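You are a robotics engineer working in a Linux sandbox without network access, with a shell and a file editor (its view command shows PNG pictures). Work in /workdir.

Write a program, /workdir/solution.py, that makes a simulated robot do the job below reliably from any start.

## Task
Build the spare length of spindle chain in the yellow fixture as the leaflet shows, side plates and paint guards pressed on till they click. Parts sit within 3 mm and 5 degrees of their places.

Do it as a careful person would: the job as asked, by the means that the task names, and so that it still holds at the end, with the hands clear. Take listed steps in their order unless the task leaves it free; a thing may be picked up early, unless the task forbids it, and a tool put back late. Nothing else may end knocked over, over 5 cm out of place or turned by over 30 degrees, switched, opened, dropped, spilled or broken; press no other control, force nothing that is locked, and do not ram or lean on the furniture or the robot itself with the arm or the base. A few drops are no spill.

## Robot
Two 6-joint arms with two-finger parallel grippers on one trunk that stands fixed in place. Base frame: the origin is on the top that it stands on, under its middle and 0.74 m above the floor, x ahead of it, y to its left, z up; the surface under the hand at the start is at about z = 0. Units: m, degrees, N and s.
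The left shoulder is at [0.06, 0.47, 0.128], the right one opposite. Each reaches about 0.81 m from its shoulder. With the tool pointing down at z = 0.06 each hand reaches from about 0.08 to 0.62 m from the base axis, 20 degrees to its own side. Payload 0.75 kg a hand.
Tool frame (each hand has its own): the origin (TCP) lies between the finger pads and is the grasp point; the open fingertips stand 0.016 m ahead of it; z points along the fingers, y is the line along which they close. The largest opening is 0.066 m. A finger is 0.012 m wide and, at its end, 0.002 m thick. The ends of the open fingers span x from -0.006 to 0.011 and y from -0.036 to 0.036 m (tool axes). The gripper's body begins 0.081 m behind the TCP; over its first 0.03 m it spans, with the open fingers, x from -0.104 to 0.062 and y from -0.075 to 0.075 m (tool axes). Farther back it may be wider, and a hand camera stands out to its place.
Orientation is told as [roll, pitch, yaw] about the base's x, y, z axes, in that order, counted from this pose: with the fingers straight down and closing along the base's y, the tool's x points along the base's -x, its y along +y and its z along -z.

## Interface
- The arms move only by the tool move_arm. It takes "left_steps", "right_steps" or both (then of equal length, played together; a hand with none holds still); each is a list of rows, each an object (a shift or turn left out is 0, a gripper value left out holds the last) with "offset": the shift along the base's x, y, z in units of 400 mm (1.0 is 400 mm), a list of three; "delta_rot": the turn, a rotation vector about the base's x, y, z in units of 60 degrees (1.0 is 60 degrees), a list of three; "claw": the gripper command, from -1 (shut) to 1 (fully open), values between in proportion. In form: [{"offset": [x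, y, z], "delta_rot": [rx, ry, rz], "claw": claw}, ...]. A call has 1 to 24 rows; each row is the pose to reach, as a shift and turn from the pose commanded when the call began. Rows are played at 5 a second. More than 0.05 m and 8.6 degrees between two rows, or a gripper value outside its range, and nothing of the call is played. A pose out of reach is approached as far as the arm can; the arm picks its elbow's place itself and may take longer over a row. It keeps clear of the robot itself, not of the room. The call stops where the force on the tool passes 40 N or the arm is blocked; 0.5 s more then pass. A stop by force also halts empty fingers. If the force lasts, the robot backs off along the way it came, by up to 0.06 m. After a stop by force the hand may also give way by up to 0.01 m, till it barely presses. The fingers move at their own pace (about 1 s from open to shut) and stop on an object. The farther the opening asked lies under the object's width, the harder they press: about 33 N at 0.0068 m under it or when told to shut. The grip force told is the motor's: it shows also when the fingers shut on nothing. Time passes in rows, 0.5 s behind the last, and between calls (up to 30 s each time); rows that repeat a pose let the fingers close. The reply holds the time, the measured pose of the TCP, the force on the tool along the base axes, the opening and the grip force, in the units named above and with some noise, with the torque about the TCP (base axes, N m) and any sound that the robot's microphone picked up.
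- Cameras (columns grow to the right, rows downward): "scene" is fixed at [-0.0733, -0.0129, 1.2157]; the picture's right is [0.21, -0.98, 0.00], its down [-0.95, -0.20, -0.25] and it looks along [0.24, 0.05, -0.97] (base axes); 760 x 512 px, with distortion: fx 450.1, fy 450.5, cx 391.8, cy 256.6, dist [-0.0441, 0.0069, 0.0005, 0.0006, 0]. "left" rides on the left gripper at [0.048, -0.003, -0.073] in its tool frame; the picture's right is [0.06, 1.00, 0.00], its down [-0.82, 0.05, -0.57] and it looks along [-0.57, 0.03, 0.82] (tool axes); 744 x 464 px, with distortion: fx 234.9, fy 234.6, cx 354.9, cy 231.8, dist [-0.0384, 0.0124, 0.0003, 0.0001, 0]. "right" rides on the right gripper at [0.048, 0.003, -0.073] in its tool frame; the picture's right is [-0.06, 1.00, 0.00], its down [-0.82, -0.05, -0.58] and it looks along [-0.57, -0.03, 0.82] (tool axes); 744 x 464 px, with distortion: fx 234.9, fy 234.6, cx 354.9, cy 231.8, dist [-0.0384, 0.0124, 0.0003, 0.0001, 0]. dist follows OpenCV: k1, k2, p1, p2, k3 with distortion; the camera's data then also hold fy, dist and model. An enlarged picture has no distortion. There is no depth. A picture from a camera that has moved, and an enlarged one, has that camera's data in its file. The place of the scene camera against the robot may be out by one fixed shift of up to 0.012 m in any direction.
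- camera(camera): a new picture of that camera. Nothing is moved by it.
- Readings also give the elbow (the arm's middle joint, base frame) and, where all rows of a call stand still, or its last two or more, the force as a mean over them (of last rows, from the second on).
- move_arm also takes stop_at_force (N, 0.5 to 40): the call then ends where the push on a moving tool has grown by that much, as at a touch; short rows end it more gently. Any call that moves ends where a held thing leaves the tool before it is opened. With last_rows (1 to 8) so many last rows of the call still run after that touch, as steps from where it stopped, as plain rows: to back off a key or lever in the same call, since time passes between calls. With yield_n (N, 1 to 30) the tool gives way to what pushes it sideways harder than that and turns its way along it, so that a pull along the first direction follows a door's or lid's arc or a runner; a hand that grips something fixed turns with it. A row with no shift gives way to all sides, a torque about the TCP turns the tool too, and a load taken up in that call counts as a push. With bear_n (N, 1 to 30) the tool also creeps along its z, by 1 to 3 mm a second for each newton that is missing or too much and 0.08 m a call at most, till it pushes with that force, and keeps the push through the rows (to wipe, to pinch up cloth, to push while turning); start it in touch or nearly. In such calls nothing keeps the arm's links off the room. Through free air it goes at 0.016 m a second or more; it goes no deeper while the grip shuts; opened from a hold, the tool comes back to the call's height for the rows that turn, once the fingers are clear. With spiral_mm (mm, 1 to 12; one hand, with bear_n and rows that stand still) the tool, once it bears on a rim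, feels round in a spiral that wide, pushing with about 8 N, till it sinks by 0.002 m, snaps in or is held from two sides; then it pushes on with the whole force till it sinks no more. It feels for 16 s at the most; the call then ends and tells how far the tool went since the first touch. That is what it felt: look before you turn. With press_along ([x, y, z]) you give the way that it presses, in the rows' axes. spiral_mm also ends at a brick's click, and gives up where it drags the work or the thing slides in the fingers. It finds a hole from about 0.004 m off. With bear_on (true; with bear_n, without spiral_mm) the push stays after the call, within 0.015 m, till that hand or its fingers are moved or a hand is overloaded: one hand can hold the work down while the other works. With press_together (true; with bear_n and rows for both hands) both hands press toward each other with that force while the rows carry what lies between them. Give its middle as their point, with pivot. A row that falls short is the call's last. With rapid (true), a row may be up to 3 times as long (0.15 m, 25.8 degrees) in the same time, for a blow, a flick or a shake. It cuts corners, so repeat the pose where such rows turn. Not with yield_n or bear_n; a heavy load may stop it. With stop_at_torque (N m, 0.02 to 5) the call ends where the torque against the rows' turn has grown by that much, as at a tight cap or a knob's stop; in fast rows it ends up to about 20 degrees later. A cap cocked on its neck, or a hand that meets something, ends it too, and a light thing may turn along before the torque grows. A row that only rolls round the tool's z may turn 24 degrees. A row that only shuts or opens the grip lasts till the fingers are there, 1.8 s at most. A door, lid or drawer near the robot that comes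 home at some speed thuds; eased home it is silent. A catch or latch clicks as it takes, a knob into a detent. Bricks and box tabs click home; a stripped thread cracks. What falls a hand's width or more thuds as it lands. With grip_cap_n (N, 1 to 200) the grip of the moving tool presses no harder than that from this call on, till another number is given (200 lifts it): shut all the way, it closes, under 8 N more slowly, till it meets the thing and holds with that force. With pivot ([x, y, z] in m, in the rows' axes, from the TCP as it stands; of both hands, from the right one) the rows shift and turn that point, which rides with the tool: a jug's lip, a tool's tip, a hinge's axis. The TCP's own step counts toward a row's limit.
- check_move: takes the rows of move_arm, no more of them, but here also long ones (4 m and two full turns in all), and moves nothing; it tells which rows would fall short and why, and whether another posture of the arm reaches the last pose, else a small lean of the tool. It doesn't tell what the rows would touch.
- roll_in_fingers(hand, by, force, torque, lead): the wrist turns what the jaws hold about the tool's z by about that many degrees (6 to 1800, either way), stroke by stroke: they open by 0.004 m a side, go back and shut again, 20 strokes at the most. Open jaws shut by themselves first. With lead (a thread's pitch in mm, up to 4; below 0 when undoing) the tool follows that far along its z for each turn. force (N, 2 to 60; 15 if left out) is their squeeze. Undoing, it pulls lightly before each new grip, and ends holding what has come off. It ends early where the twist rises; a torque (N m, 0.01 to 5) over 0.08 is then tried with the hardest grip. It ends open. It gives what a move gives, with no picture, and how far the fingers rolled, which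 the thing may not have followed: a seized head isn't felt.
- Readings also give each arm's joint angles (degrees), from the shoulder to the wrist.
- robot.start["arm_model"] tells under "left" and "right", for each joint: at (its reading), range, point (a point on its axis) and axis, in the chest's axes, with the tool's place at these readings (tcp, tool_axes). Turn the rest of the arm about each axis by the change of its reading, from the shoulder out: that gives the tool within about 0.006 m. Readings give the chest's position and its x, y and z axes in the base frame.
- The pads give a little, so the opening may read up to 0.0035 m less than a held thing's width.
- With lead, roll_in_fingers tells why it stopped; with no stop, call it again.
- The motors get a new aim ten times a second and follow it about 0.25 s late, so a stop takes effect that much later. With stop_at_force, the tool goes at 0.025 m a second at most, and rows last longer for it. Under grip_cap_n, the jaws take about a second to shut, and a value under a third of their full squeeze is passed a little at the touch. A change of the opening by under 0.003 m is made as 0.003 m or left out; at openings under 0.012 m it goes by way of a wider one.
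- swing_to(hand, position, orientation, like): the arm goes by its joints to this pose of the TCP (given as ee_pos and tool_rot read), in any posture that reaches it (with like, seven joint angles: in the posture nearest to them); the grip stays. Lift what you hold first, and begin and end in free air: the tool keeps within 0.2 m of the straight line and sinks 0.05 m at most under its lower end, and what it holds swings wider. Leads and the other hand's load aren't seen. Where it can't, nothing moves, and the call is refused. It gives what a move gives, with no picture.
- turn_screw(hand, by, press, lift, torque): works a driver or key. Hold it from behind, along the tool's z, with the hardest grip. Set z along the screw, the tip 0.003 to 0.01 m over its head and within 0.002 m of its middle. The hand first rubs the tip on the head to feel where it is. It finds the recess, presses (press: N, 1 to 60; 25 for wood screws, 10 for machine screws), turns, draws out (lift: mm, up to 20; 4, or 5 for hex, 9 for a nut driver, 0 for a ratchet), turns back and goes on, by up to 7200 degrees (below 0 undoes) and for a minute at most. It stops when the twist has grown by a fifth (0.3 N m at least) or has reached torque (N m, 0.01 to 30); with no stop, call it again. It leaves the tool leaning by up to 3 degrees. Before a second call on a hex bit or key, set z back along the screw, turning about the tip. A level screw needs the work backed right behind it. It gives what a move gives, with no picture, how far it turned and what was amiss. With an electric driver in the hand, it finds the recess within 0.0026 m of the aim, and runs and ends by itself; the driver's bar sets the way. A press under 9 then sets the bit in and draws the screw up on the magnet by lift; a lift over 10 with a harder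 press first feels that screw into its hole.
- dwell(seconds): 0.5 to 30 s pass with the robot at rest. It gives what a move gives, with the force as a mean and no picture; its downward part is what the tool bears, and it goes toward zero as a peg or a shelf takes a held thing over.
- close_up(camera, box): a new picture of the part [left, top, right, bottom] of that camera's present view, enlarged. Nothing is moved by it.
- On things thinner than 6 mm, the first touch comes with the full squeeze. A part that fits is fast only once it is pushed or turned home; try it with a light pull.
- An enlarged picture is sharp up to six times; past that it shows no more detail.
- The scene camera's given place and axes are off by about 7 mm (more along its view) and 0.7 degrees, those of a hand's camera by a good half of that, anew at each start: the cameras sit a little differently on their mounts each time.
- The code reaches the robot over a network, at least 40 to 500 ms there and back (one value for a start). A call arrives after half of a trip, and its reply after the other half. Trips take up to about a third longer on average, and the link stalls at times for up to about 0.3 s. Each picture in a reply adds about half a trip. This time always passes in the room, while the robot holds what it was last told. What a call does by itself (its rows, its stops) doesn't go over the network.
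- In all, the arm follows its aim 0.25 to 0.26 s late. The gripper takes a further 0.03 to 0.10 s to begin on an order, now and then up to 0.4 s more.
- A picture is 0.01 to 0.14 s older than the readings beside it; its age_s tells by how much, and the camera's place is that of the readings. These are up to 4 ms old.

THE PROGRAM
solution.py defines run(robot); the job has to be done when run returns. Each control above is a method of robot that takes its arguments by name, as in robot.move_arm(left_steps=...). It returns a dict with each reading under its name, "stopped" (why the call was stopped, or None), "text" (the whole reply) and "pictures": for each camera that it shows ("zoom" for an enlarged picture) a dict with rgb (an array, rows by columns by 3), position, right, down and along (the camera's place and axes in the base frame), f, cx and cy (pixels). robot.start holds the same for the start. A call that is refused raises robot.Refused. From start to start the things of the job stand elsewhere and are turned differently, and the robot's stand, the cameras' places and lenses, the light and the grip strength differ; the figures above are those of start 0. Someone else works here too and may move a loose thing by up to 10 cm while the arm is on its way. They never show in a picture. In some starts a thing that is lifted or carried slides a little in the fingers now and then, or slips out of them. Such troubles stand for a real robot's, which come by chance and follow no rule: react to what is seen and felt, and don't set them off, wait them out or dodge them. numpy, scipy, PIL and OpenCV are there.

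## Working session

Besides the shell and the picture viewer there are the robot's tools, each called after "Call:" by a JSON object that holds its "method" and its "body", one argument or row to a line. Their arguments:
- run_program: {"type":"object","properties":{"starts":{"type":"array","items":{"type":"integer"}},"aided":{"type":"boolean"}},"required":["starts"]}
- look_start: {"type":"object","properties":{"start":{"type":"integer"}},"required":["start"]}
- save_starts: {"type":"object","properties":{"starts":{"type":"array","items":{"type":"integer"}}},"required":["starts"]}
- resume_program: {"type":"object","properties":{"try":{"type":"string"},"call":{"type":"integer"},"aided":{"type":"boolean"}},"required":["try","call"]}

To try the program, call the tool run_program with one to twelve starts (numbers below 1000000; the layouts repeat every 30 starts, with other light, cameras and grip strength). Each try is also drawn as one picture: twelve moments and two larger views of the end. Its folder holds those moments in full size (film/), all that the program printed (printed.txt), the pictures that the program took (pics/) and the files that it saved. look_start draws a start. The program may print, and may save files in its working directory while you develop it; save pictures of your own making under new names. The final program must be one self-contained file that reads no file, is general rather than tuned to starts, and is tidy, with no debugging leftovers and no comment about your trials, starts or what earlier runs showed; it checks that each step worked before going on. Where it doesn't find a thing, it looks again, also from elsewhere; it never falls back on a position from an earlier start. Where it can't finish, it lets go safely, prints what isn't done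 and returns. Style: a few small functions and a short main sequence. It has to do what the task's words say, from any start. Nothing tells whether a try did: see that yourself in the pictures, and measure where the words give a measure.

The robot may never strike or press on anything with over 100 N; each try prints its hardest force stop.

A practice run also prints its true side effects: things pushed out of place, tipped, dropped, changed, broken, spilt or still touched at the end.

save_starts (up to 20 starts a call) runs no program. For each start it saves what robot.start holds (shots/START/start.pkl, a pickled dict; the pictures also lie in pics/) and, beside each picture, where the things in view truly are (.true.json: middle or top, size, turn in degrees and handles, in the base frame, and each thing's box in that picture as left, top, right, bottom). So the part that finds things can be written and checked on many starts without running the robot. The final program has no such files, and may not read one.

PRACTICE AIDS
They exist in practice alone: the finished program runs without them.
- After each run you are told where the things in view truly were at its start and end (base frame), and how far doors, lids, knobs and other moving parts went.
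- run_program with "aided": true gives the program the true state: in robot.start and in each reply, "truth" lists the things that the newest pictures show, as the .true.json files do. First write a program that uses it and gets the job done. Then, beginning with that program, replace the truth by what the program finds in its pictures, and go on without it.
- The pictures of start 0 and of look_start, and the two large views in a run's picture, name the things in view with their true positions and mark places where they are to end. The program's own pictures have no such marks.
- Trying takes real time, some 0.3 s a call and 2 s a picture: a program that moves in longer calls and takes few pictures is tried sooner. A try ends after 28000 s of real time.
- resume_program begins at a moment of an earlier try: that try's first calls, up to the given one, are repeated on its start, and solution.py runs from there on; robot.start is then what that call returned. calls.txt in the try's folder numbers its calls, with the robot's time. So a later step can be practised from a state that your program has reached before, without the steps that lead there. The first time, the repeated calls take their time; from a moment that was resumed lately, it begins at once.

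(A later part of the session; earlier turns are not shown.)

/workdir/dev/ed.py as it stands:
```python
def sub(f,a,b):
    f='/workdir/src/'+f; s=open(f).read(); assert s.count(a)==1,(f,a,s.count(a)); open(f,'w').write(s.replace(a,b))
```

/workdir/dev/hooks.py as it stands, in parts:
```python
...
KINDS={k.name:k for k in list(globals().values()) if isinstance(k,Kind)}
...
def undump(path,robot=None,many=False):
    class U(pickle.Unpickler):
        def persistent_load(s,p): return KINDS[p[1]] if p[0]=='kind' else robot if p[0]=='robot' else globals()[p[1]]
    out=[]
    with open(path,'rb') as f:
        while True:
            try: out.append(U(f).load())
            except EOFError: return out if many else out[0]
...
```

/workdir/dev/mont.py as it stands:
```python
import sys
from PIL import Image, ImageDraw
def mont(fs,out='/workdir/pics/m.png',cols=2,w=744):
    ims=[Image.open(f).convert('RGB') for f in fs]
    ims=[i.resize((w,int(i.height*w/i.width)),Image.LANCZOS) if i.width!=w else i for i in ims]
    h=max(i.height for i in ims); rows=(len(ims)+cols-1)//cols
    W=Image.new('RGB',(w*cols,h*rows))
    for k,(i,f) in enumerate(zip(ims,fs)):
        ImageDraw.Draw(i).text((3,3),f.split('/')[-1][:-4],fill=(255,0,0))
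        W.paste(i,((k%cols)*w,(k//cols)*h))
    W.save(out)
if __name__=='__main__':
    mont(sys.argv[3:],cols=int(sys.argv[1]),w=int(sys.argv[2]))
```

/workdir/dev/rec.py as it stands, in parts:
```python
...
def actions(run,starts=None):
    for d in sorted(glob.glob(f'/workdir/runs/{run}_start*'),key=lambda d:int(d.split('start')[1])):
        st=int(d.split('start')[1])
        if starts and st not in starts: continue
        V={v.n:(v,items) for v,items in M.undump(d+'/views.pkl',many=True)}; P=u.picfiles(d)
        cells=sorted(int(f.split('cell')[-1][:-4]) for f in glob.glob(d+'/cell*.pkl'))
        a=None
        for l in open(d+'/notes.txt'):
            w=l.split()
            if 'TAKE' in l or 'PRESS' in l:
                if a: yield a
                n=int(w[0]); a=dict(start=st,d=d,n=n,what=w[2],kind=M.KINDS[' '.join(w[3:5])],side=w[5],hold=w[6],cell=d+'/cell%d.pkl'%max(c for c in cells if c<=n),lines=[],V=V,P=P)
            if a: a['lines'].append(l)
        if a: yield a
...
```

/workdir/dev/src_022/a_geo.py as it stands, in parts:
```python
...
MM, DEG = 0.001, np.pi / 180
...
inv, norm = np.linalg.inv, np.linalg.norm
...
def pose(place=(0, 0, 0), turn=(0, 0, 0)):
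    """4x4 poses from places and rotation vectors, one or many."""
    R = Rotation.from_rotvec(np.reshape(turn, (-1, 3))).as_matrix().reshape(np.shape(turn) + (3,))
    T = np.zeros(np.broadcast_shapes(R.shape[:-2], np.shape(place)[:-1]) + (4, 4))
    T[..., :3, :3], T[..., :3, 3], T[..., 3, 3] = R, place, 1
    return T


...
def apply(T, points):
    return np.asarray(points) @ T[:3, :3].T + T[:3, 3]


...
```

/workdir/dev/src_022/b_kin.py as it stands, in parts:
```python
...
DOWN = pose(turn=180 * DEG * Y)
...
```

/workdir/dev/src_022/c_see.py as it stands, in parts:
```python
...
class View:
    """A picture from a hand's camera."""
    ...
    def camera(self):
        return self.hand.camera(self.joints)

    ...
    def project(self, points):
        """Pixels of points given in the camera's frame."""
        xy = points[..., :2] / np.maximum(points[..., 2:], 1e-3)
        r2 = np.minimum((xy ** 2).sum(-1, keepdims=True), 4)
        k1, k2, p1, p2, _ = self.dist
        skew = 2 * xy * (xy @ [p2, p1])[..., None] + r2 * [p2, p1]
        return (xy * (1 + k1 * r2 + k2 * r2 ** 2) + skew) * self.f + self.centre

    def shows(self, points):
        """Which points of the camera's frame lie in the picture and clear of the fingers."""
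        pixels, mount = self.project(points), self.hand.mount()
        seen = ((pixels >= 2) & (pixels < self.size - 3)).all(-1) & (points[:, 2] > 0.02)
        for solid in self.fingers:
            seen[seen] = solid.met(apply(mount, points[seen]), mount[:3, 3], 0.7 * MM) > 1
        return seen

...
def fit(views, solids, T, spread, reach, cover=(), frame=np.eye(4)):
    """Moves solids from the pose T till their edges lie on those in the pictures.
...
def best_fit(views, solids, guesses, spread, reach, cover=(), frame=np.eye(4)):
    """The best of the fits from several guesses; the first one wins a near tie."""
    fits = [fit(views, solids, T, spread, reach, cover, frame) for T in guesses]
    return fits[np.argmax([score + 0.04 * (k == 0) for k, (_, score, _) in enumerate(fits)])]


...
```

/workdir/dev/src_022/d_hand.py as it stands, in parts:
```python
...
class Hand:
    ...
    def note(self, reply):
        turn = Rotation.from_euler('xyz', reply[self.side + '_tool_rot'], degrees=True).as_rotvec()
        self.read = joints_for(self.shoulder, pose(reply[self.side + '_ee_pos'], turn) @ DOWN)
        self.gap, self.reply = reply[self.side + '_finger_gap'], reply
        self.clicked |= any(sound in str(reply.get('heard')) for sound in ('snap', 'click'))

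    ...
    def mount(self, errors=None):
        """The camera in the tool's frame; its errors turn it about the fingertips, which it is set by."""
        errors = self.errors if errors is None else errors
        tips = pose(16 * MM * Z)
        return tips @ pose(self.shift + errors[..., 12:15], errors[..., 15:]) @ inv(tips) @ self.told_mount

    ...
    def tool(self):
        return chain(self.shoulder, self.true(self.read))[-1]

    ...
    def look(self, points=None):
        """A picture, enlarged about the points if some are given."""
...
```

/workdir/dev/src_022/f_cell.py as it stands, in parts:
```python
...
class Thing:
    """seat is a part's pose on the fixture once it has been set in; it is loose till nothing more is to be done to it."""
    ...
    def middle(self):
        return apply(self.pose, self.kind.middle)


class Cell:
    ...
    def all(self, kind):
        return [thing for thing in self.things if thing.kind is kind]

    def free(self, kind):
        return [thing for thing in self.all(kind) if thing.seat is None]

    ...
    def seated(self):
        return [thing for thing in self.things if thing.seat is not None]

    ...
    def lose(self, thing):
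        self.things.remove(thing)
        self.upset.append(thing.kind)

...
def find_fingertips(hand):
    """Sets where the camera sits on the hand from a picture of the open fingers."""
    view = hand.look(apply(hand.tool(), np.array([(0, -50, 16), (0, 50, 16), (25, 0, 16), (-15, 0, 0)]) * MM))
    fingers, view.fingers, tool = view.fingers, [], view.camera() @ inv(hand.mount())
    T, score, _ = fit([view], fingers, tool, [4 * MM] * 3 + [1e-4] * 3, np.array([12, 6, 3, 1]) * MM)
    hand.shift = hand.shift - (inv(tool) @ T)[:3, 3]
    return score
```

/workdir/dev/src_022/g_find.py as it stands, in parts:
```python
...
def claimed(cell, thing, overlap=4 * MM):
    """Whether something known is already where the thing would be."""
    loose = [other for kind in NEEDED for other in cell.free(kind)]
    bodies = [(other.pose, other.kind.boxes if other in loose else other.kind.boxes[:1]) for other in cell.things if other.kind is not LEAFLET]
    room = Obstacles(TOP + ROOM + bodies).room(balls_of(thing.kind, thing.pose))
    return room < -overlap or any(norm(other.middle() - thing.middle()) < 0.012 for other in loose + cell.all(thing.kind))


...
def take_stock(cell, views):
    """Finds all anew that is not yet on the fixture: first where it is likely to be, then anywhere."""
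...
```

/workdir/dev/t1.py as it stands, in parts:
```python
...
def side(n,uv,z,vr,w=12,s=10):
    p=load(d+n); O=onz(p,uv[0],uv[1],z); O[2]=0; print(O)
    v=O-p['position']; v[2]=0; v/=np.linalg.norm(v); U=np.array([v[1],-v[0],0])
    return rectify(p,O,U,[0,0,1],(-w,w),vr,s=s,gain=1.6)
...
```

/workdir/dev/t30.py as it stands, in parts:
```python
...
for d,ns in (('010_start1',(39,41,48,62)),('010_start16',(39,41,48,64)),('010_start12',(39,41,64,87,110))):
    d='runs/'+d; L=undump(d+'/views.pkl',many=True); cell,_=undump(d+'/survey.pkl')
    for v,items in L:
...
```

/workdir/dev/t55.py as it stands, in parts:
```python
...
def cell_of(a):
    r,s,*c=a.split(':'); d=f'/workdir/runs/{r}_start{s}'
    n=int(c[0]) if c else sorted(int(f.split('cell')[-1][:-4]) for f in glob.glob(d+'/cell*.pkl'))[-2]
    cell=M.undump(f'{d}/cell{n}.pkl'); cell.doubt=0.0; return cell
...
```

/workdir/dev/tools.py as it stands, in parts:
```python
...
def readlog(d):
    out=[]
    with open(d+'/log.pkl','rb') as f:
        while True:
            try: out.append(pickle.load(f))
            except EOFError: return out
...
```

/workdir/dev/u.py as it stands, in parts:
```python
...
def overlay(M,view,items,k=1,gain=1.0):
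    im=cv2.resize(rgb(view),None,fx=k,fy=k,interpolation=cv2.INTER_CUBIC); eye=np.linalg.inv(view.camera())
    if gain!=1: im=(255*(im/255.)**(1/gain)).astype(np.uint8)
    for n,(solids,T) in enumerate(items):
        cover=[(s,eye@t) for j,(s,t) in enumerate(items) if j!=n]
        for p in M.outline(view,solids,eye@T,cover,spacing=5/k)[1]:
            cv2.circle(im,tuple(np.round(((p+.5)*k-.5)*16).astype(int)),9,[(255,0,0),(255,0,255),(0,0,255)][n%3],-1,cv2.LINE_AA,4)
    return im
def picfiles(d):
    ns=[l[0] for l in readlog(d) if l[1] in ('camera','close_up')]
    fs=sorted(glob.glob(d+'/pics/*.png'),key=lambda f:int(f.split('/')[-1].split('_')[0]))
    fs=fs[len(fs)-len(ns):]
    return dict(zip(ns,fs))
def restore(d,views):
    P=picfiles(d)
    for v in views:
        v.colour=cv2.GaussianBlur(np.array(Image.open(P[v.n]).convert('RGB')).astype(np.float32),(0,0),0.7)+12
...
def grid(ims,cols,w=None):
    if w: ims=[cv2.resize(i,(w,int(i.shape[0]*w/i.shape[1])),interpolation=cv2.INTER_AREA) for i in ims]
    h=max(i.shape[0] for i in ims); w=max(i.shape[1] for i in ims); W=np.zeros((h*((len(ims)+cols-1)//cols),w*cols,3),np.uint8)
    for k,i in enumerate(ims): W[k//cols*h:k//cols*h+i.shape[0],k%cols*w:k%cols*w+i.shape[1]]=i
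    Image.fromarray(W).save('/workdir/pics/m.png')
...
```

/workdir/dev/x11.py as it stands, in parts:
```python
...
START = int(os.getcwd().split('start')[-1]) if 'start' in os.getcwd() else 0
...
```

```bash
cd /workdir; cat > dev/t58.py <<'E'
"""fingertip calibration offline on all 022 starts"""
import sys; sys.path.insert(0,'/workdir/dev')
from t55 import *
from sol import *
import u
from PIL import Image
def tipviews(r,s):
    d=f'/workdir/runs/{r}_start{s}'; P=u.picfiles(d); c=cell_of(f'{r}:{s}'); out=[]; last=None; seen=set()
    for n,name,kw,q,_ in u.readlog(d):
        if name=='close_up' and kw['camera'] not in seen:
            seen.add(kw['camera']); h=c.hands[kw['camera']=='right']; old=h.shift; h.shift=np.zeros(3); h.errors=np.zeros(18); h.gap=last[h.side+'_finger_gap']
            out.append((h,old,View({**q['pictures']['zoom'],'rgb':np.array(Image.open(P[n]).convert('RGB'))},h,True)))
        if 'left_ee_pos' in q: last=q
    return out
if __name__=='__main__':
  ims=[]
  for s in (49,36,43,1,10,14,32,34,35,38,41,47):
    for h,old,view in tipviews('022',s):
        fingers,view.fingers,tool=view.fingers,[],view.camera()@inv(h.mount())
        T,score,_=fit([view],fingers,tool,[4*MM]*3+[1e-4]*3,np.array([12,6,3,1])*MM)
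        gs=[tool@pose(np.array(p)*6*MM) for p in product((0,-1,1),(0,-1,1),(0,))]
        T2,s2,_=best_fit([view],fingers,gs,[4*MM]*3+[1e-4]*3,np.array([8,5,3,1])*MM)
        print(s,h.side[0],np.round(-(inv(tool)@T)[:3,3]/MM,1),'%.2f'%score,'|',np.round(-(inv(tool)@T2)[:3,3]/MM,1),'%.2f'%s2)
        if s==49 and h.side=='right' or s==36 and h.side=='left': ims+=[u.overlay(M,view,[(fingers,t)],1,1.5) for t in (T,T2)]
  u.grid(ims,2,560)
E
rm -f pics/m.png; python3 dev/t58.py
```

```text
49 l [ 0.5  3.3 -4.8] 0.72 | [ 0.5  3.3 -4.8] 0.72
49 r [ 1.5  0.4 -1.9] 0.18 | [-6.1 -9.4  1.4] 0.76
36 l [-10.   -0.3   4.8] 0.73 | [-10.   -0.3   4.8] 0.73
36 r [-2.  -2.7 -0.3] 0.70 | [-2.  -2.7 -0.3] 0.70
43 l [  4.5   0.4 -11.1] 0.75 | [  4.5   0.4 -11.1] 0.71
43 r [-2.8  2.   3.5] 0.52 | [-2.8  2.   3.5] 0.52
1 l [ 4.7  2.2 -3.7] 0.64 | [ 4.7  2.2 -3.7] 0.64
1 r [-0.8  2.8  1.5] 0.65 | [-0.8  2.8  1.5] 0.64
10 l [-2.9  1.4 -3.3] 0.66 | [-2.9  1.4 -3.3] 0.66
10 r [-1.4 -1.5 -0.9] 0.76 | [-1.4 -1.5 -0.9] 0.75
14 l [-0.3 -2.  -0.7] 0.75 | [-0.3 -2.  -0.7] 0.74
14 r [-3.1 -0.5 -6.6] 0.49 | [-3.1 -0.5 -6.6] 0.48
32 l [-2.8  3.  -1. ] 0.74 | [-2.8  3.  -1. ] 0.74
32 r [5.1 4.5 0.2] 0.85 | [5.1 4.5 0.2] 0.85
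34 l [ 0.6  2.4 -5.5] 0.75 | [ 0.6  2.4 -5.5] 0.75
34 r [-6.7  1.5  5.7] 0.78 | [-6.7  1.5  5.7] 0.78
35 l [ 3.   0.3 -5.1] 0.59 | [ 3.   0.3 -5.1] 0.59
35 r [0.8 2.7 1.1] 0.61 | [0.8 2.7 1.1] 0.61
38 l [-3.5 -3.4  7. ] 0.76 | [-3.5 -3.4  7. ] 0.75
38 r [-0.2 -0.8 -3.1] 0.64 | [-0.2 -0.8 -3.1] 0.64
41 l [-1.6 -1.7 -2.9] 0.77 | [-1.6 -1.7 -2.9] 0.77
41 r [ 3.8  0.7 -8. ] 0.79 | [ 3.8  0.7 -8. ] 0.78
47 l [ 1.8  1.6 -1.8] 0.63 | [ 1.8  1.6 -1.8] 0.63
47 r [-1.9  1.7  1.5] 0.72 | [-1.9  1.7  1.5] 0.71
```

View /workdir/pics/m.png

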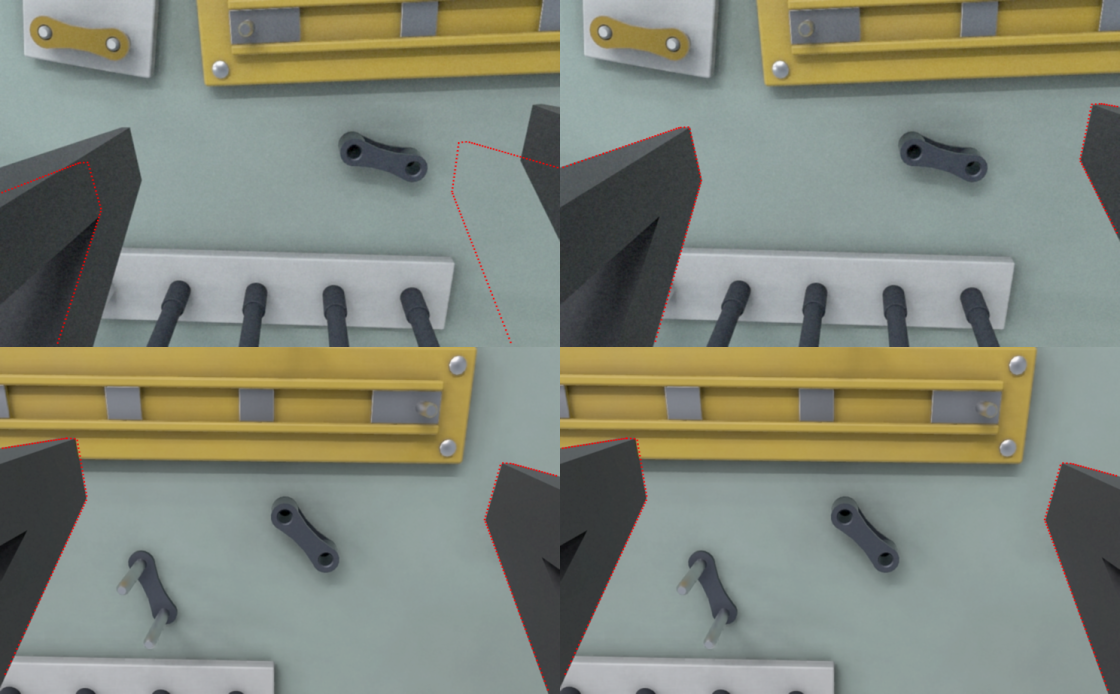

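```bash
cd /workdir; cat > /tmp/e4.py <<'E'
import sys; sys.path.insert(0,'/workdir/dev')
from ed import sub
sub('f_cell.py','''    """Sets where the camera sits on the hand from a picture of the open fingers."""
    view = hand.look(apply(hand.tool(), np.array([(0, -50, 16), (0, 50, 16), (25, 0, 16), (-15, 0, 0)]) * MM))
    fingers, view.fingers, tool = view.fingers, [], view.camera() @ inv(hand.mount())
    T, score, _ = fit([view], fingers, tool, [4 * MM] * 3 + [1e-4] * 3, np.array([12, 6, 3, 1]) * MM)
    hand.shift = hand.shift - (inv(tool) @ T)[:3, 3]
    return score
''','''    """Sets where the camera sits on the hand from a picture of the open fingers, if that shows them well."""
    view = hand.look(apply(hand.tool(), np.array([(0, -58, 16), (0, 58, 16), (25, 0, 16), (-15, 0, 0)]) * MM))
    fingers, view.fingers, tool = view.fingers, [], view.camera() @ inv(hand.mount())
    guesses = [tool @ pose((x * MM, y * MM, 0)) for x, y in product((0, -7, 7, -14, 14), repeat=2)]
    T, score, _ = best_fit([view], fingers, guesses, [4 * MM] * 3 + [1e-4] * 3, np.array([8, 5, 3, 1]) * MM)
    note('fingertips', hand.side, score, (inv(tool) @ T)[:3, 3] / MM)  #DEV
    if score > 0.42:
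        hand.shift = -(inv(tool) @ T)[:3, 3]
''')
E
python3 /tmp/e4.py
cat > dev/t59.py <<'E'
"""finder test: t59.py [-p] START:SURVEYCALL ...   |  t59.py list"""
import sys; sys.path.insert(0,'/workdir/dev')
from t55 import *
from sol import *
import u
R=os.environ.get('RUN','022')
def nums(d,w): return sorted(int(f.split(w)[-1][:-4]) for f in glob.glob(f'{d}/{w}[0-9]*.pkl'))
LOG={}
def truth(d,views,cell):
    if d not in LOG: LOG[d]={n:q.get('truth') for n,_,_,q,_ in u.readlog(d)}
    out={}
    for v in views:
        for t in LOG[d].get(v.n) or []: out[(t['name'],tuple(np.round(np.array(t['centre'])/.006)))]=t
    f=cell.fixture.pose[:3,3]; off=np.array([.258-f[0],min((-.01,.04,.09),key=lambda y:abs(y-f[1]))-f[1],0])
    return [(t['name'],np.array(t['centre'])-off,t) for t in out.values()]
def case(s,n,pics=True):
    d=f'/workdir/runs/{R}_start{s}'; after,views=undump(f'{d}/survey{n}.pkl')
    if pics: u.restore(d,views)
    cell=undump(f'{d}/cell{max(k for k in nums(d,"cell") if k<views[0].n)}.pkl'); cell.hands=after.hands
    for k in after.upset[len(cell.upset):]:
        gone=[t for t in cell.free(k)]; v=[T for kk,T in cell.vacated if kk is k]
        if gone: cell.lose(min(gone,key=lambda t:norm(t.pose-v[-1]) if v else 0))
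    return d,cell,after,views,truth(d,views,after)
def judge(cell,tr):
    bad=[]
    for k in set(cell.upset):
        for name,c,t in tr:
            if name==k.name and not any(norm(x.middle()-c)<.008 for x in cell.seated()):
                near=min(cell.free(k),key=lambda x:norm(x.middle()-c),default=None); e=None if near is None else (near.middle()-c)*1000
                if e is None or norm(e[:2])>5 or abs(e[2])>3: bad.append(f"{name[:4]}@{np.round(c*1000)} size{np.round(np.array(t['size'])*1000)} "+('MISSING' if e is None or norm(e)>30 else f'err{np.round(e)} q{near.quality:.2f} up{near.pose[2,2]:.2f}'))
    return bad
if __name__=='__main__':
    if sys.argv[1]=='list':
        for d in sorted(glob.glob(f'/workdir/runs/{R}_start*')):
            s=d.split('start')[-1]; seen=set()
            for n in nums(d,'survey'):
                _,cell,after,views,tr=case(s,n,False); b=judge(after,tr); key=tuple(x[:20] for x in b)
                if b and key not in seen: print(f'{s}:{n}',*b)
                seen.add(key)
E
python3 dev/t59.py list 2>&1 | cut -c1-170
```

```text
1:178 pin @[220.  28.  12.] size[51. 16. 46.] MISSING
10:355 side@[ 346. -264.   22.] size[51. 16.  3.] err[1. 6. 3.] q0.70 up1.00
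10:422 side@[ 300. -260.   22.] size[51. 16.  3.] err[2. 5. 5.] q0.60 up1.00
10:492 side@[ 256. -257.   22.] size[51. 16.  3.] err[1. 4. 5.] q0.66 up1.00
14:60 pin @[359. 263.  23.] size[51. 16. 46.] err[ 4. -3. -0.] q0.58 up1.00
14:113 pin @[372. 265.  23.] size[51. 16. 46.] err[ 4. -3.  1.] q0.48 up1.00
14:192 roll@[120. 257.   9.] size[51. 16. 18.] err[ 6.  2. -0.] q0.87 up1.00
14:241 roll@[119. 257.   9.] size[51. 16. 18.] err[ 6.  2. -0.] q0.89 up1.00 roll@[ 103. -200.    9.] size[51. 16. 18.] err[-3.  4.  0.] q0.68 up1.00
14:273 roll@[119. 257.   9.] size[51. 16. 18.] err[ 6.  2. -0.] q0.86 up1.00
14:435 side@[ 299. -248.   22.] size[51. 16.  3.] MISSING
14:533 side@[ 256. -265.   22.] size[51. 16.  3.] MISSING
32:199 roll@[264. 328.   9.] size[51. 16. 18.] err[ 6. -1. -1.] q0.86 up1.00 roll@[ 85. 228.   9.] size[51. 16. 18.] err[ 4.  3. -1.] q0.89 up1.00
32:276 roll@[270. 334.   9.] size[51. 16. 18.] err[ 7. -0. -0.] q0.61 up1.00 roll@[ 83. 227.   9.] size[51. 16. 18.] err[ 5.  4. -2.] q0.85 up1.00
34:320 roll@[309.  25.   8.] size[51. 16. 18.] MISSING
34:398 roll@[309.  26.   8.] size[51. 16. 18.] MISSING
35:99 pin @[200. -87.   6.] size[51. 16. 46.] MISSING
35:258 pin @[198. -86.   6.] size[51. 16. 46.] MISSING
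36:199 roll@[332. 151.   8.] size[51. 16. 18.] MISSING
38:450 side@[ 319. -263.   22.] size[51. 16.  3.] err[-3.  4.  4.] q0.60 up1.00
38:517 side@[ 271. -267.   22.] size[51. 16.  3.] MISSING
41:117 pin @[410. 140.   6.] size[51. 16. 46.] MISSING
41:429 side@[ 219. -257.   22.] size[51. 16.  3.] err[4. 2. 4.] q0.69 up1.00
41:466 side@[246. -68.  17.] size[51. 16.  3.] MISSING
41:526 side@[246. -68.  17.] size[51. 16.  3.] MISSING side@[ 264. -258.   22.] size[51. 16.  3.] err[3. 4. 5.] q0.62 up1.00
41:592 side@[ 171. -259.   22.] size[51. 16.  3.] err[4. 0. 4.] q0.59 up1.00 side@[244. -68.  17.] size[51. 16.  3.] MISSING
41:614 side@[244. -68.  17.] size[51. 16.  3.] MISSING
41:674 side@[244. -67.  17.] size[51. 16.  3.] MISSING
43:378 side@[ 292. -252.   22.] size[51. 16.  3.] err[-2.  3.  4.] q0.71 up1.00
43:518 side@[ 340. -255.   22.] size[51. 16.  3.] err[-1.  2.  4.] q0.71 up1.00
47:478 side@[ 181. -216.   12.] size[51. 16.  3.] MISSING
47:619 side@[ 180. -216.   12.] size[51. 16.  3.] MISSING
49:153 pin @[200.   5.  23.] size[51. 16. 46.] MISSING
```

```bash
cd /workdir; cat >> dev/t59.py <<'E'
    else:
        ims=[]; show_pics='-p' in sys.argv
        for a in [x for x in sys.argv[1:] if x[0]!='-']:
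            s,n=a.split(':'); d,cell,after,views,tr=case(s,int(n)); t0=time.time(); take_stock(cell,views); b=judge(cell,tr)
            print(a,'%d views %.0fs'%(len(views),time.time()-t0),'OK' if not b else b)
            kind=cell.upset[-1]
            if b and '-q' not in sys.argv:
                top=[]
                for k,T,q in sorted([f for f in cell.found if f[0] is kind],key=lambda f:-f[2]):
                    m=apply(T,k.middle)
                    if all(norm(m-x)>.006 for x in top) and len(top)<5 and not any(norm(m-t.middle())<.012 for t in cell.seated()): top.append(m); print('     %.2f'%q,np.round(m*1000),'up%.2f'%T[2,2],'USED'*any(t.pose is T for t in cell.things),'claimed'*bool(claimed(cell,Thing(k,T))))
            if show_pics:
                cs=[c for name,c,t in tr if name==kind.name and not any(norm(x.middle()-c)<.008 for x in cell.seated())]
                c=max(cs,key=lambda c:min([norm(t.middle()-c) for t in cell.free(kind)]+[1]))
                vs=sorted([v for v in views if v.shows(apply(inv(v.camera()),c[None]))[0]],key=lambda v:norm(v.camera()[:3,3]-c))[:5]
                for v in vs+vs[:5-len(vs)]:
                    p=v.project(apply(inv(v.camera()),c[None]))[0]; im=u.overlay(M,v,[(t.kind.solids,t.pose) for t in cell.free(kind)],3,1.2)
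                    ims.append(cv2.getRectSubPix(im,(230,190),tuple(float(x) for x in p*3)))
        if ims: u.grid(ims,5)
E
rm -f pics/m.png; time python3 dev/t59.py -p 34:320 36:199 14:435 47:478 41:466 1:178 35:99 49:153 2>&1 | cut -c1-170
```

```text
34:320 10 views 28s ['roll@[309.  25.   8.] size[51. 16. 18.] MISSING']
     0.84 [241. 191.   9.] up1.00 USED claimed
     0.43 [250. -49.  24.] up1.00 USED claimed
     0.42 [311.  28.   9.] up1.00  
     0.40 [249. -42.  22.] up1.00  claimed
     0.39 [ 250. -120.   26.] up0.98  
36:199 10 views 39s ['roll@[332. 151.   8.] size[51. 16. 18.] MISSING']
     0.95 [325. 430.   9.] up1.00 USED claimed
     0.90 [192. 369.   9.] up1.00 USED claimed
     0.89 [325. 292.   9.] up1.00 USED claimed
     0.44 [452. -25.  21.] up1.00  claimed
     0.43 [252.  57.  24.] up1.00 USED claimed
14:435 10 views 23s ['side@[ 299. -248.   22.] size[51. 16.  3.] MISSING']
     0.88 [ 211. -280.   21.] up1.00 USED claimed
     0.80 [ 254. -264.   21.] up1.00 USED claimed
     0.76 [ 277. -123.   20.] up0.11 USED claimed
     0.74 [ 281. -126.    9.] up0.18  
     0.67 [ 254. -260.   26.] up1.00  claimed
47:478 10 views 26s ['side@[ 181. -216.   12.] size[51. 16.  3.] MISSING']
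     0.88 [ 231. -213.    1.] up1.00 USED claimed
     0.78 [ 286. -122.   18.] up-0.03 USED claimed
     0.76 [236. 114.   8.] up0.56  claimed
     0.68 [253. 133.   6.] up0.33  claimed
     0.60 [ 287. -117.   20.] up0.11  claimed
41:466 10 views 26s ['side@[246. -68.  17.] size[51. 16.  3.] MISSING']
     0.85 [291. -80.  20.] up-0.05 USED claimed
     0.85 [ 176. -259.   22.] up1.00 USED claimed
     0.82 [ 176. -256.   27.] up1.00  claimed
     0.82 [291. -51.  19.] up0.11  claimed
     0.80 [ 294. -120.   12.] up0.11  claimed
1:178 10 views 31s ['pin @[220.  28.  12.] size[51. 16. 46.] MISSING']
     0.46 [360. 437.   4.] up-0.46  claimed
     0.41 [409. 363.   7.] up-0.09  claimed
     0.41 [339. 268.   8.] up0.06  claimed
     0.39 [368. 301.   4.] up-0.12  claimed
     0.37 [395. 393.  23.] up1.00  claimed
35:99 10 views 36s ['pin @[200. -87.   6.] size[51. 16. 46.] MISSING']
     0.84 [132. 232.  23.] up1.00 USED claimed
     0.75 [416.  67.  23.] up1.00 USED claimed
     0.41 [117. 241.   5.] up-0.10  claimed
     0.39 [233. 312.   6.] up-0.10  claimed
     0.36 [151. 222.   6.] up0.19  claimed
49:153 10 views 30s ['pin @[200.   5.  23.] size[51. 16. 46.] MISSING']
     0.44 [369. 197.  24.] up1.00  claimed
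     0.42 [251. 319.   2.] up-0.32  claimed
     0.38 [220. 213.  23.] up1.00  claimed
     0.36 [ 400. -317.    6.] up-0.10  claimed
     0.36 [ 409. -311.   18.] up-0.10  
real	4m6.467s
user	4m30.889s
sys	0m4.126s
```

View /workdir/pics/m.png

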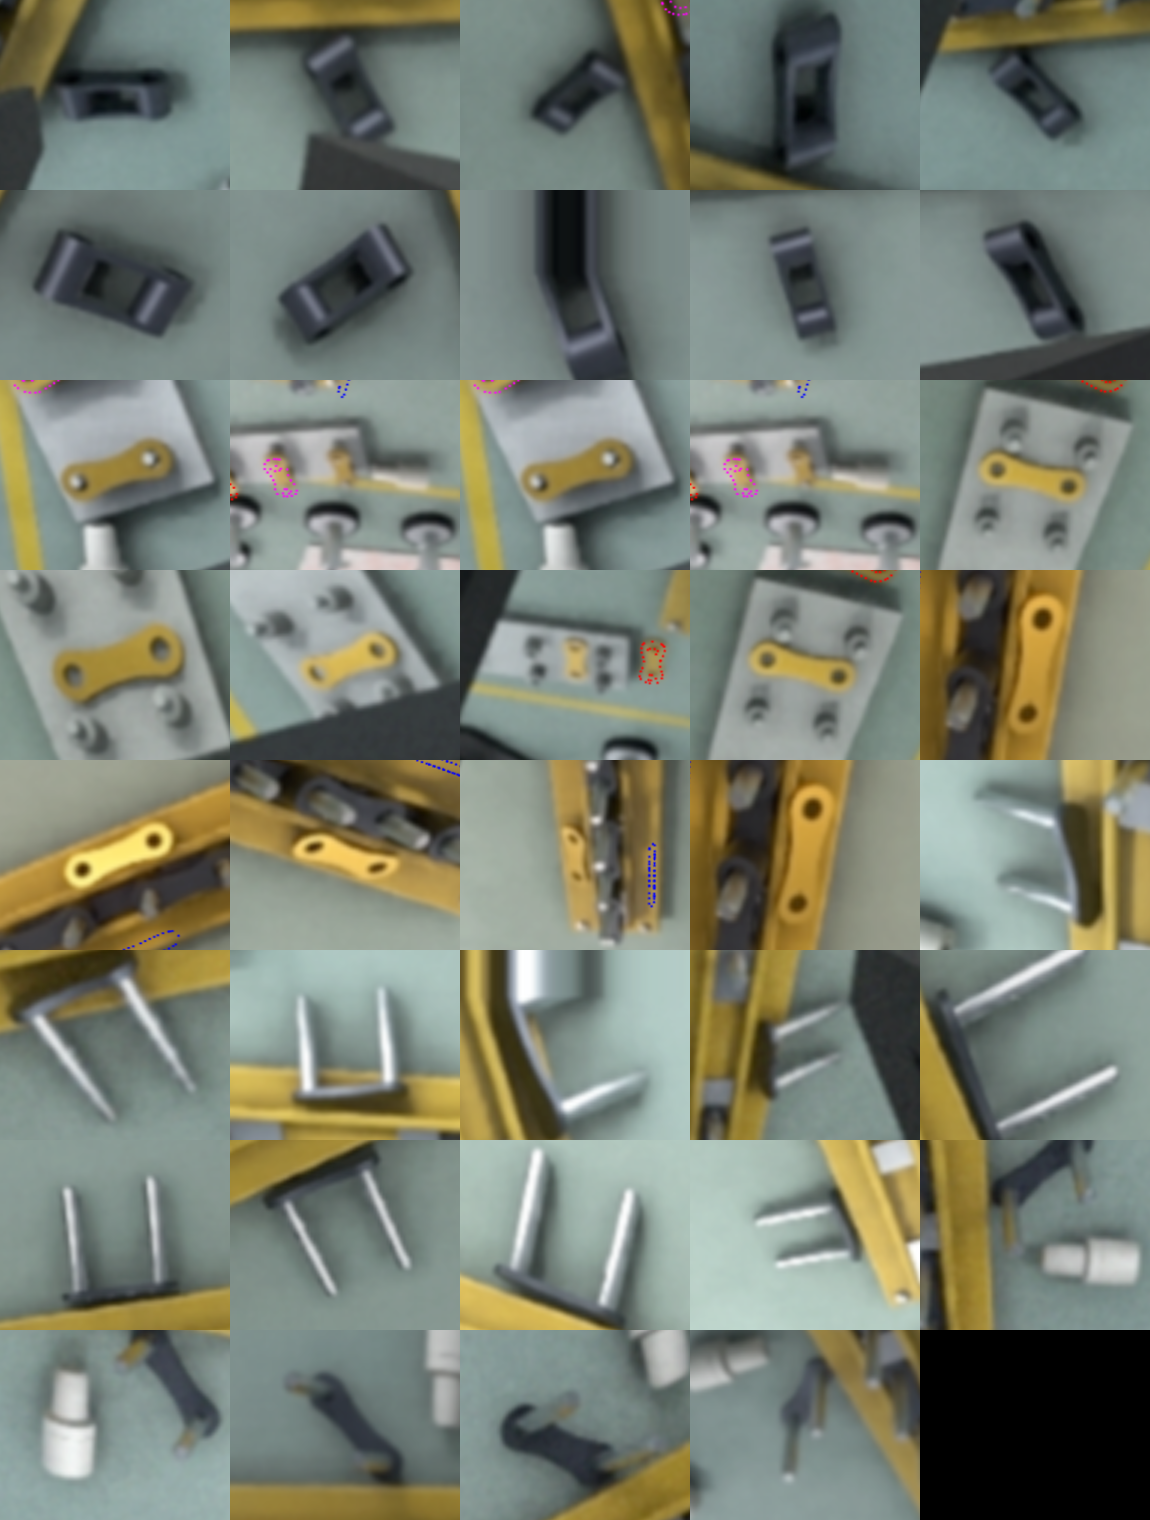

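```bash
cd /workdir
for s in 10 36; do echo "== $s"; grep -E "TAKE side|TROUBLE|PLACED side|PRESS|snap|RETRY" runs/022_start$s/notes.txt | awk '/TAKE side/{f=1} f' | cut -c1-125 | head -19; done; grep -E "push" runs/022_start36/notes.txt | tail -11 | cut -c1-130 | sed -n '1p;4p;8p;11p'
```

```text
== 10
322 711s TAKE side plate right 0 1.30 [343.4 -261.8 22.2] [258.9 -81.6 33.0]
331 723s TROUBLE forced drop 
355 771s TAKE side plate right 0 1.40 [347.9 -257.9 25.0] [258.9 -81.6 33.0]
377 826s PLACED side plate 0.70 off=[0.3 -0.2 0.5 0.0 -0.3 0.9]
377 826s PRESS side plate right 1.20 [62.7 21.9 4.1 0.0 63.9 62.3] [0.0 2.8 2.0 -0.0 -0.0 0.0]
387 841s push 12 miss=[-0.0 0.9 -2.2] aside=[-0.1 -0.7 0.0] F=[-0.9 1.2 16.1] heard=snap stop=False
389 844s TAKE side plate right 18 2.66 [302.4 -258.3 22.4] [258.9 -11.4 33.0]
398 858s TROUBLE forced drop 
422 907s TAKE side plate right 0 1.85 [302.0 -255.2 26.7] [258.9 -11.4 33.0]
444 964s PLACED side plate 0.64 off=[0.7 -0.7 0.0 0.3 0.3 -0.1]
444 964s PRESS side plate right 1.44 [66.7 33.3 -15.0 -0.0 71.8 -113.8] [0.0 3.2 2.2 0.0 0.0 0.0]
457 985s push 21 miss=[-0.5 0.1 -2.4] aside=[0.3 -1.0 0.0] F=[-0.6 0.9 24.1] heard=snap stop=False
459 988s TAKE side plate right 19 3.48 [257.0 -255.5 21.9] [259.9 58.9 33.0]
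469 1007s TROUBLE forced drop 
492 1055s TAKE side plate right 1 2.27 [257.1 -253.2 26.7] [259.9 58.9 33.0]
506 1097s TROUBLE forced drop over the fixture 
531 1147s TAKE side plate left 19 3.40 [194.4 55.6 1.9] [259.9 59.8 33.0]
553 1201s PLACED side plate 0.67 off=[0.6 0.4 -0.6 0.3 1.4 0.4]
553 1201s PRESS side plate left 1.26 [-64.2 25.1 -1.0 0.0 66.0 115.1] [0.0 3.0 2.1 -0.0 0.0 -0.0]
== 36
461 1055s TAKE side plate right 0 1.52 [324.5 -147.5 23.6] [251.6 22.0 33.0]
471 1071s TROUBLE forced drop 
494 1115s TAKE side plate right 0 1.64 [324.2 -148.5 24.4] [251.6 22.0 33.0]
514 1159s PLACED side plate 0.73 off=[0.7 -0.3 0.1 -0.4 -0.0 -0.1]
514 1159s PRESS side plate left 1.38 [-66.7 30.7 -10.5 0.0 69.8 113.0] [0.0 3.2 2.1 -0.0 -0.0 -0.0]
527 1183s push 12 miss=[0.3 0.2 -1.6] aside=[-0.1 -0.1 0.0] F=[0.6 -0.1 14.4] heard=snap stop=False
529 1185s TAKE side plate right 21 3.51 [278.3 -150.2 21.6] [254.2 93.6 33.0]
540 1204s TROUBLE forced drop 
563 1248s TAKE side plate right 21 3.67 [279.1 -151.3 22.4] [254.2 93.6 33.0]
585 1311s PLACED side plate 0.66 off=[0.6 0.7 1.1 -0.0 -0.8 0.6]
585 1311s PRESS side plate left 1.17 [-62.4 19.8 7.6 -0.0 62.6 -62.8] [0.0 2.8 2.0 0.0 -0.0 -0.0]
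597 1330s push 17 miss=[0.1 -0.1 -2.5] aside=[-0.3 -0.2 0.0] F=[1.6 -1.7 17.8] heard=snap stop=False
599 1332s TAKE side plate right 25 8.56 [371.7 -146.7 21.7] [162.3 32.7 0.0]
616 1366s TAKE side plate left 18 3.58 [162.3 32.7 1.5] [254.3 164.0 33.0]
626 1383s TROUBLE forced drop 
649 1427s TAKE side plate left 18 3.84 [165.7 64.8 1.4] [254.3 164.0 33.0]
671 1485s PLACED side plate 0.73 off=[0.5 0.7 -0.4 0.1 0.2 -0.4]
671 1485s PRESS side plate left 1.07 [-57.3 9.9 22.6 -0.0 57.5 -57.7] [0.0 2.4 1.9 0.0 -0.0 0.0]
690 1509s TROUBLE a side plate has not clicked 
768 1626s push 25 miss=[0.8 -0.0 -1.5] aside=[-1.5 0.0 0.0] F=[-0.2 -1.3 32.0] heard=None stop=False
771 1630s push 36 miss=[0.8 0.2 -1.2] aside=[-2.6 0.1 0.0] F=[-0.9 -0.4 2.2] heard=None stop=True
788 1656s push 21 miss=[-0.8 -0.1 0.4] aside=[1.1 -0.0 0.0] F=[-0.6 2.5 32.2] heard=None stop=False
791 1660s push 33 miss=[-0.6 -0.0 0.7] aside=[2.3 0.2 0.0] F=[0.4 -1.3 0.4] heard=None stop=True
```

```bash
cd /workdir; python3 - <<'E'
import sys; sys.path.insert(0,'/workdir/dev')
from u import *
for s,a in ((10,490),(36,620)):
    print(s,[(n,name,r.get('heard')) for n,name,kw,r,_ in readlog(f'runs/022_start{s}') if n>a and (r.get('heard') or 'heard' in r.get('text',''))])
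    T=[(n,t) for n,name,kw,r,_ in readlog(f'runs/022_start{s}') if n>a for t in (r.get('truth') or []) if t['name']=='side plate']
    last={}
    for n,t in T: last[tuple(np.round(np.array(t['centre'][:2])/.02))]=(n,t)
    for n,t in last.values(): print('  ',n,{k:v for k,v in t.items() if k not in('box','name','handles')})
E
awk '$1>=531 && $1<=572' runs/022_start10/notes.txt | grep -E "grip|enter|down|push|spot" | cut -c1-130 | head -9; rm -f pics/m.png;  python3 dev/mont.py 3 420 runs/022_start10/o0553.jpg runs/022_start10/o055[6-9].jpg runs/022_start36/o0671.jpg runs/022_start36/o067[4-7].jpg
```

```text
10 []
   500 {'centre': [0.254, -0.257, 0.066], 'size': [0.051, 0.016, 0.003], 'yaw': -95.0, 'tilt': 0, 'foot_top_z': [0.064, 0.067]}
   547 {'centre': [0.258, -0.011, 0.035], 'size': [0.051, 0.016, 0.003], 'yaw': -90.0, 'tilt': 0, 'foot_top_z': [0.033, 0.036]}
   658 {'centre': [0.258, -0.081, 0.035], 'size': [0.051, 0.016, 0.003], 'yaw': 91.0, 'tilt': 0, 'foot_top_z': [0.033, 0.036]}
   501 {'centre': [0.261, 0.042, 0.09], 'size': [0.051, 0.016, 0.003], 'yaw': 79.0, 'tilt': 2, 'foot_top_z': [0.087, 0.092]}
   658 {'centre': [0.259, 0.06, 0.035], 'size': [0.051, 0.016, 0.003], 'yaw': 90.0, 'tilt': 180, 'foot_top_z': [0.033, 0.036]}
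   505 {'centre': [0.249, 0.062, 0.085], 'size': [0.051, 0.016, 0.003], 'yaw': 89.0, 'tilt': 2, 'foot_top_z': [0.082, 0.087]}
   540 {'centre': [0.192, 0.056, 0.047], 'size': [0.051, 0.016, 0.003], 'yaw': 174.0, 'tilt': 180, 'foot_top_z': [0.045, 0.048]}
   658 {'centre': [0.258, -0.01, 0.035], 'size': [0.051, 0.016, 0.003], 'yaw': -90.0, 'tilt': 0, 'foot_top_z': [0.033, 0.036]}
36 []
   665 {'centre': [0.257, 0.091, 0.035], 'size': [0.051, 0.016, 0.003], 'yaw': 90.0, 'tilt': 0, 'foot_top_z': [0.033, 0.036]}
   795 {'centre': [0.258, 0.02, 0.035], 'size': [0.051, 0.016, 0.003], 'yaw': -90.0, 'tilt': 0, 'foot_top_z': [0.033, 0.036]}
   625 {'centre': [0.166, 0.038, 0.044], 'size': [0.051, 0.016, 0.003], 'yaw': 21.0, 'tilt': 0, 'foot_top_z': [0.043, 0.046]}
   658 {'centre': [0.163, 0.061, 0.047], 'size': [0.051, 0.016, 0.003], 'yaw': 76.0, 'tilt': 180, 'foot_top_z': [0.045, 0.048]}
   795 {'centre': [0.258, 0.16, 0.035], 'size': [0.051, 0.016, 0.003], 'yaw': 90.0, 'tilt': 180, 'foot_top_z': [0.033, 0.036]}
   795 {'centre': [0.257, 0.09, 0.035], 'size': [0.051, 0.016, 0.003], 'yaw': 90.0, 'tilt': 0, 'foot_top_z': [0.033, 0.036]}
534 1172s spot side plate 0.68 step=[-0.2 0.9 -0.8 -0.0 -0.1 -0.6]
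537 1175s spot side plate 0.60 step=[-0.1 0.4 0.2 -0.0 0.0 -0.1]
539 1178s gripped 10.50 miss=[-0.3 -0.3 1.8 0.1 -0.2 -0.1] F=[0.5 2.2 11.5]
548 1194s entered off=[0.7 -0.3 19.1 0.1 -0.4 -0.2] F=[0.8 -1.3 1.1]
549 1197s down off=[1.3 -0.3 -2.6 0.1 -0.6 -0.5] F=[-0.5 -0.4 2.0] stop=False
556 1205s spot side plate 0.68 step=[0.6 -0.9 -0.2 0.1 0.1 0.7]
558 1208s spot side plate 0.72 step=[0.3 0.3 -0.1 0.0 -0.0 0.2]
563 1218s push 7 miss=[-0.3 0.6 -1.3] aside=[0.0 0.0 0.0] F=[-0.5 2.2 14.5] heard=None stop=False
564 1219s push 12 miss=[-0.3 0.5 -1.4] aside=[0.1 -0.3 0.0] F=[-0.6 2.2 19.1] heard=None stop=False
```

View /workdir/pics/m.png

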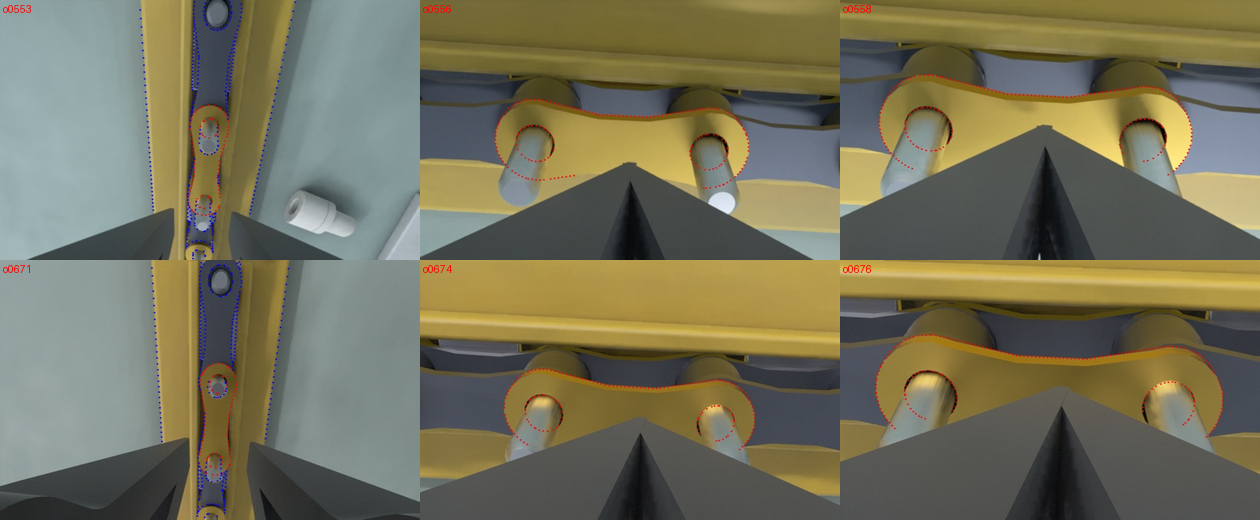

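```bash
cd /workdir
cat > dev/t60.py <<'E'
import sys; sys.path.insert(0,'/workdir/dev')
from t55 import *
from sol import *
import u
from PIL import Image
def shots(name,run='022'):
    """close looks at a loose part before it is taken: (start,n,truth,view,T,file)"""
    out=[]
    for d in sorted(glob.glob(f'/workdir/runs/{run}_start*')):
        P=u.picfiles(d); L={n:q.get('truth') or [] for n,_,_,q,_ in u.readlog(d)}
        spots={int(l.split()[0]) for l in open(d+'/notes.txt') if ' spot '+name in l and float(l.split(name)[1].split()[0])>.35}
        for v,items in undump(d+'/views.pkl',many=True):
            if v.n in spots and len(items)==1 and items[0][1][2,3]<.03:
                T=items[0][1]; c=apply(T,KINDS[name].middle); ts=[t for t in L[v.n] if t['name']==name and norm(t['centre']-c)<.018]
                if ts: out.append((d.split('start')[-1],v.n,ts[0],v,T,P[v.n]))
    return out
def crop(s,name,size=(300,200),k=None):
    _,n,t,v,T,f=s; im=np.array(Image.open(f).convert('RGB')); p=v.project(apply(inv(v.camera())@T,KINDS[name].points)); lo,hi=p.min(0),p.max(0)
    z=max((hi-lo)/size)*1.08; im=cv2.resize(cv2.getRectSubPix(im,tuple(int(x*z) for x in size),tuple(map(float,(lo+hi)/2))),size,interpolation=cv2.INTER_AREA)
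    im=(255*(im/255.)**.7).astype(np.uint8); cv2.putText(im,f"{s[0]}:{n} tilt {t['tilt']}",(3,14),0,.5,(255,0,0),1); return im
if __name__=='__main__':
    S=shots('side plate'); up=[s for s in S if s[2]['tilt']<20 and s[4][2,3]<.01]; dn=[s for s in S if s[2]['tilt']>160]
    R=shots('roller link'); ru=[s for s in R if s[2]['tilt']<20]; rd=[s for s in R if s[2]['tilt']>160]; rl=[s for s in R if 60<s[2]['tilt']<120]
    print(len(up),[(s[0],s[1]) for s in dn],len(ru),[(s[0],s[1]) for s in rd],[(s[0],s[1]) for s in rl])
    u.grid([crop(s,'side plate') for s in (dn*4)[:4]+(up[1::2]*4)[:4]]+[crop(s,'roller link') for s in (rd*2)[:2]+ru[1:6:2][:2]+rl[:4]],4)
E
rm -f pics/m.png; python3 dev/t60.py
```

```text
4 [('36', 652), ('36', 655)] 105 [('38', 399), ('38', 402)] [('36', 429), ('36', 432), ('38', 385), ('38', 388)]
```

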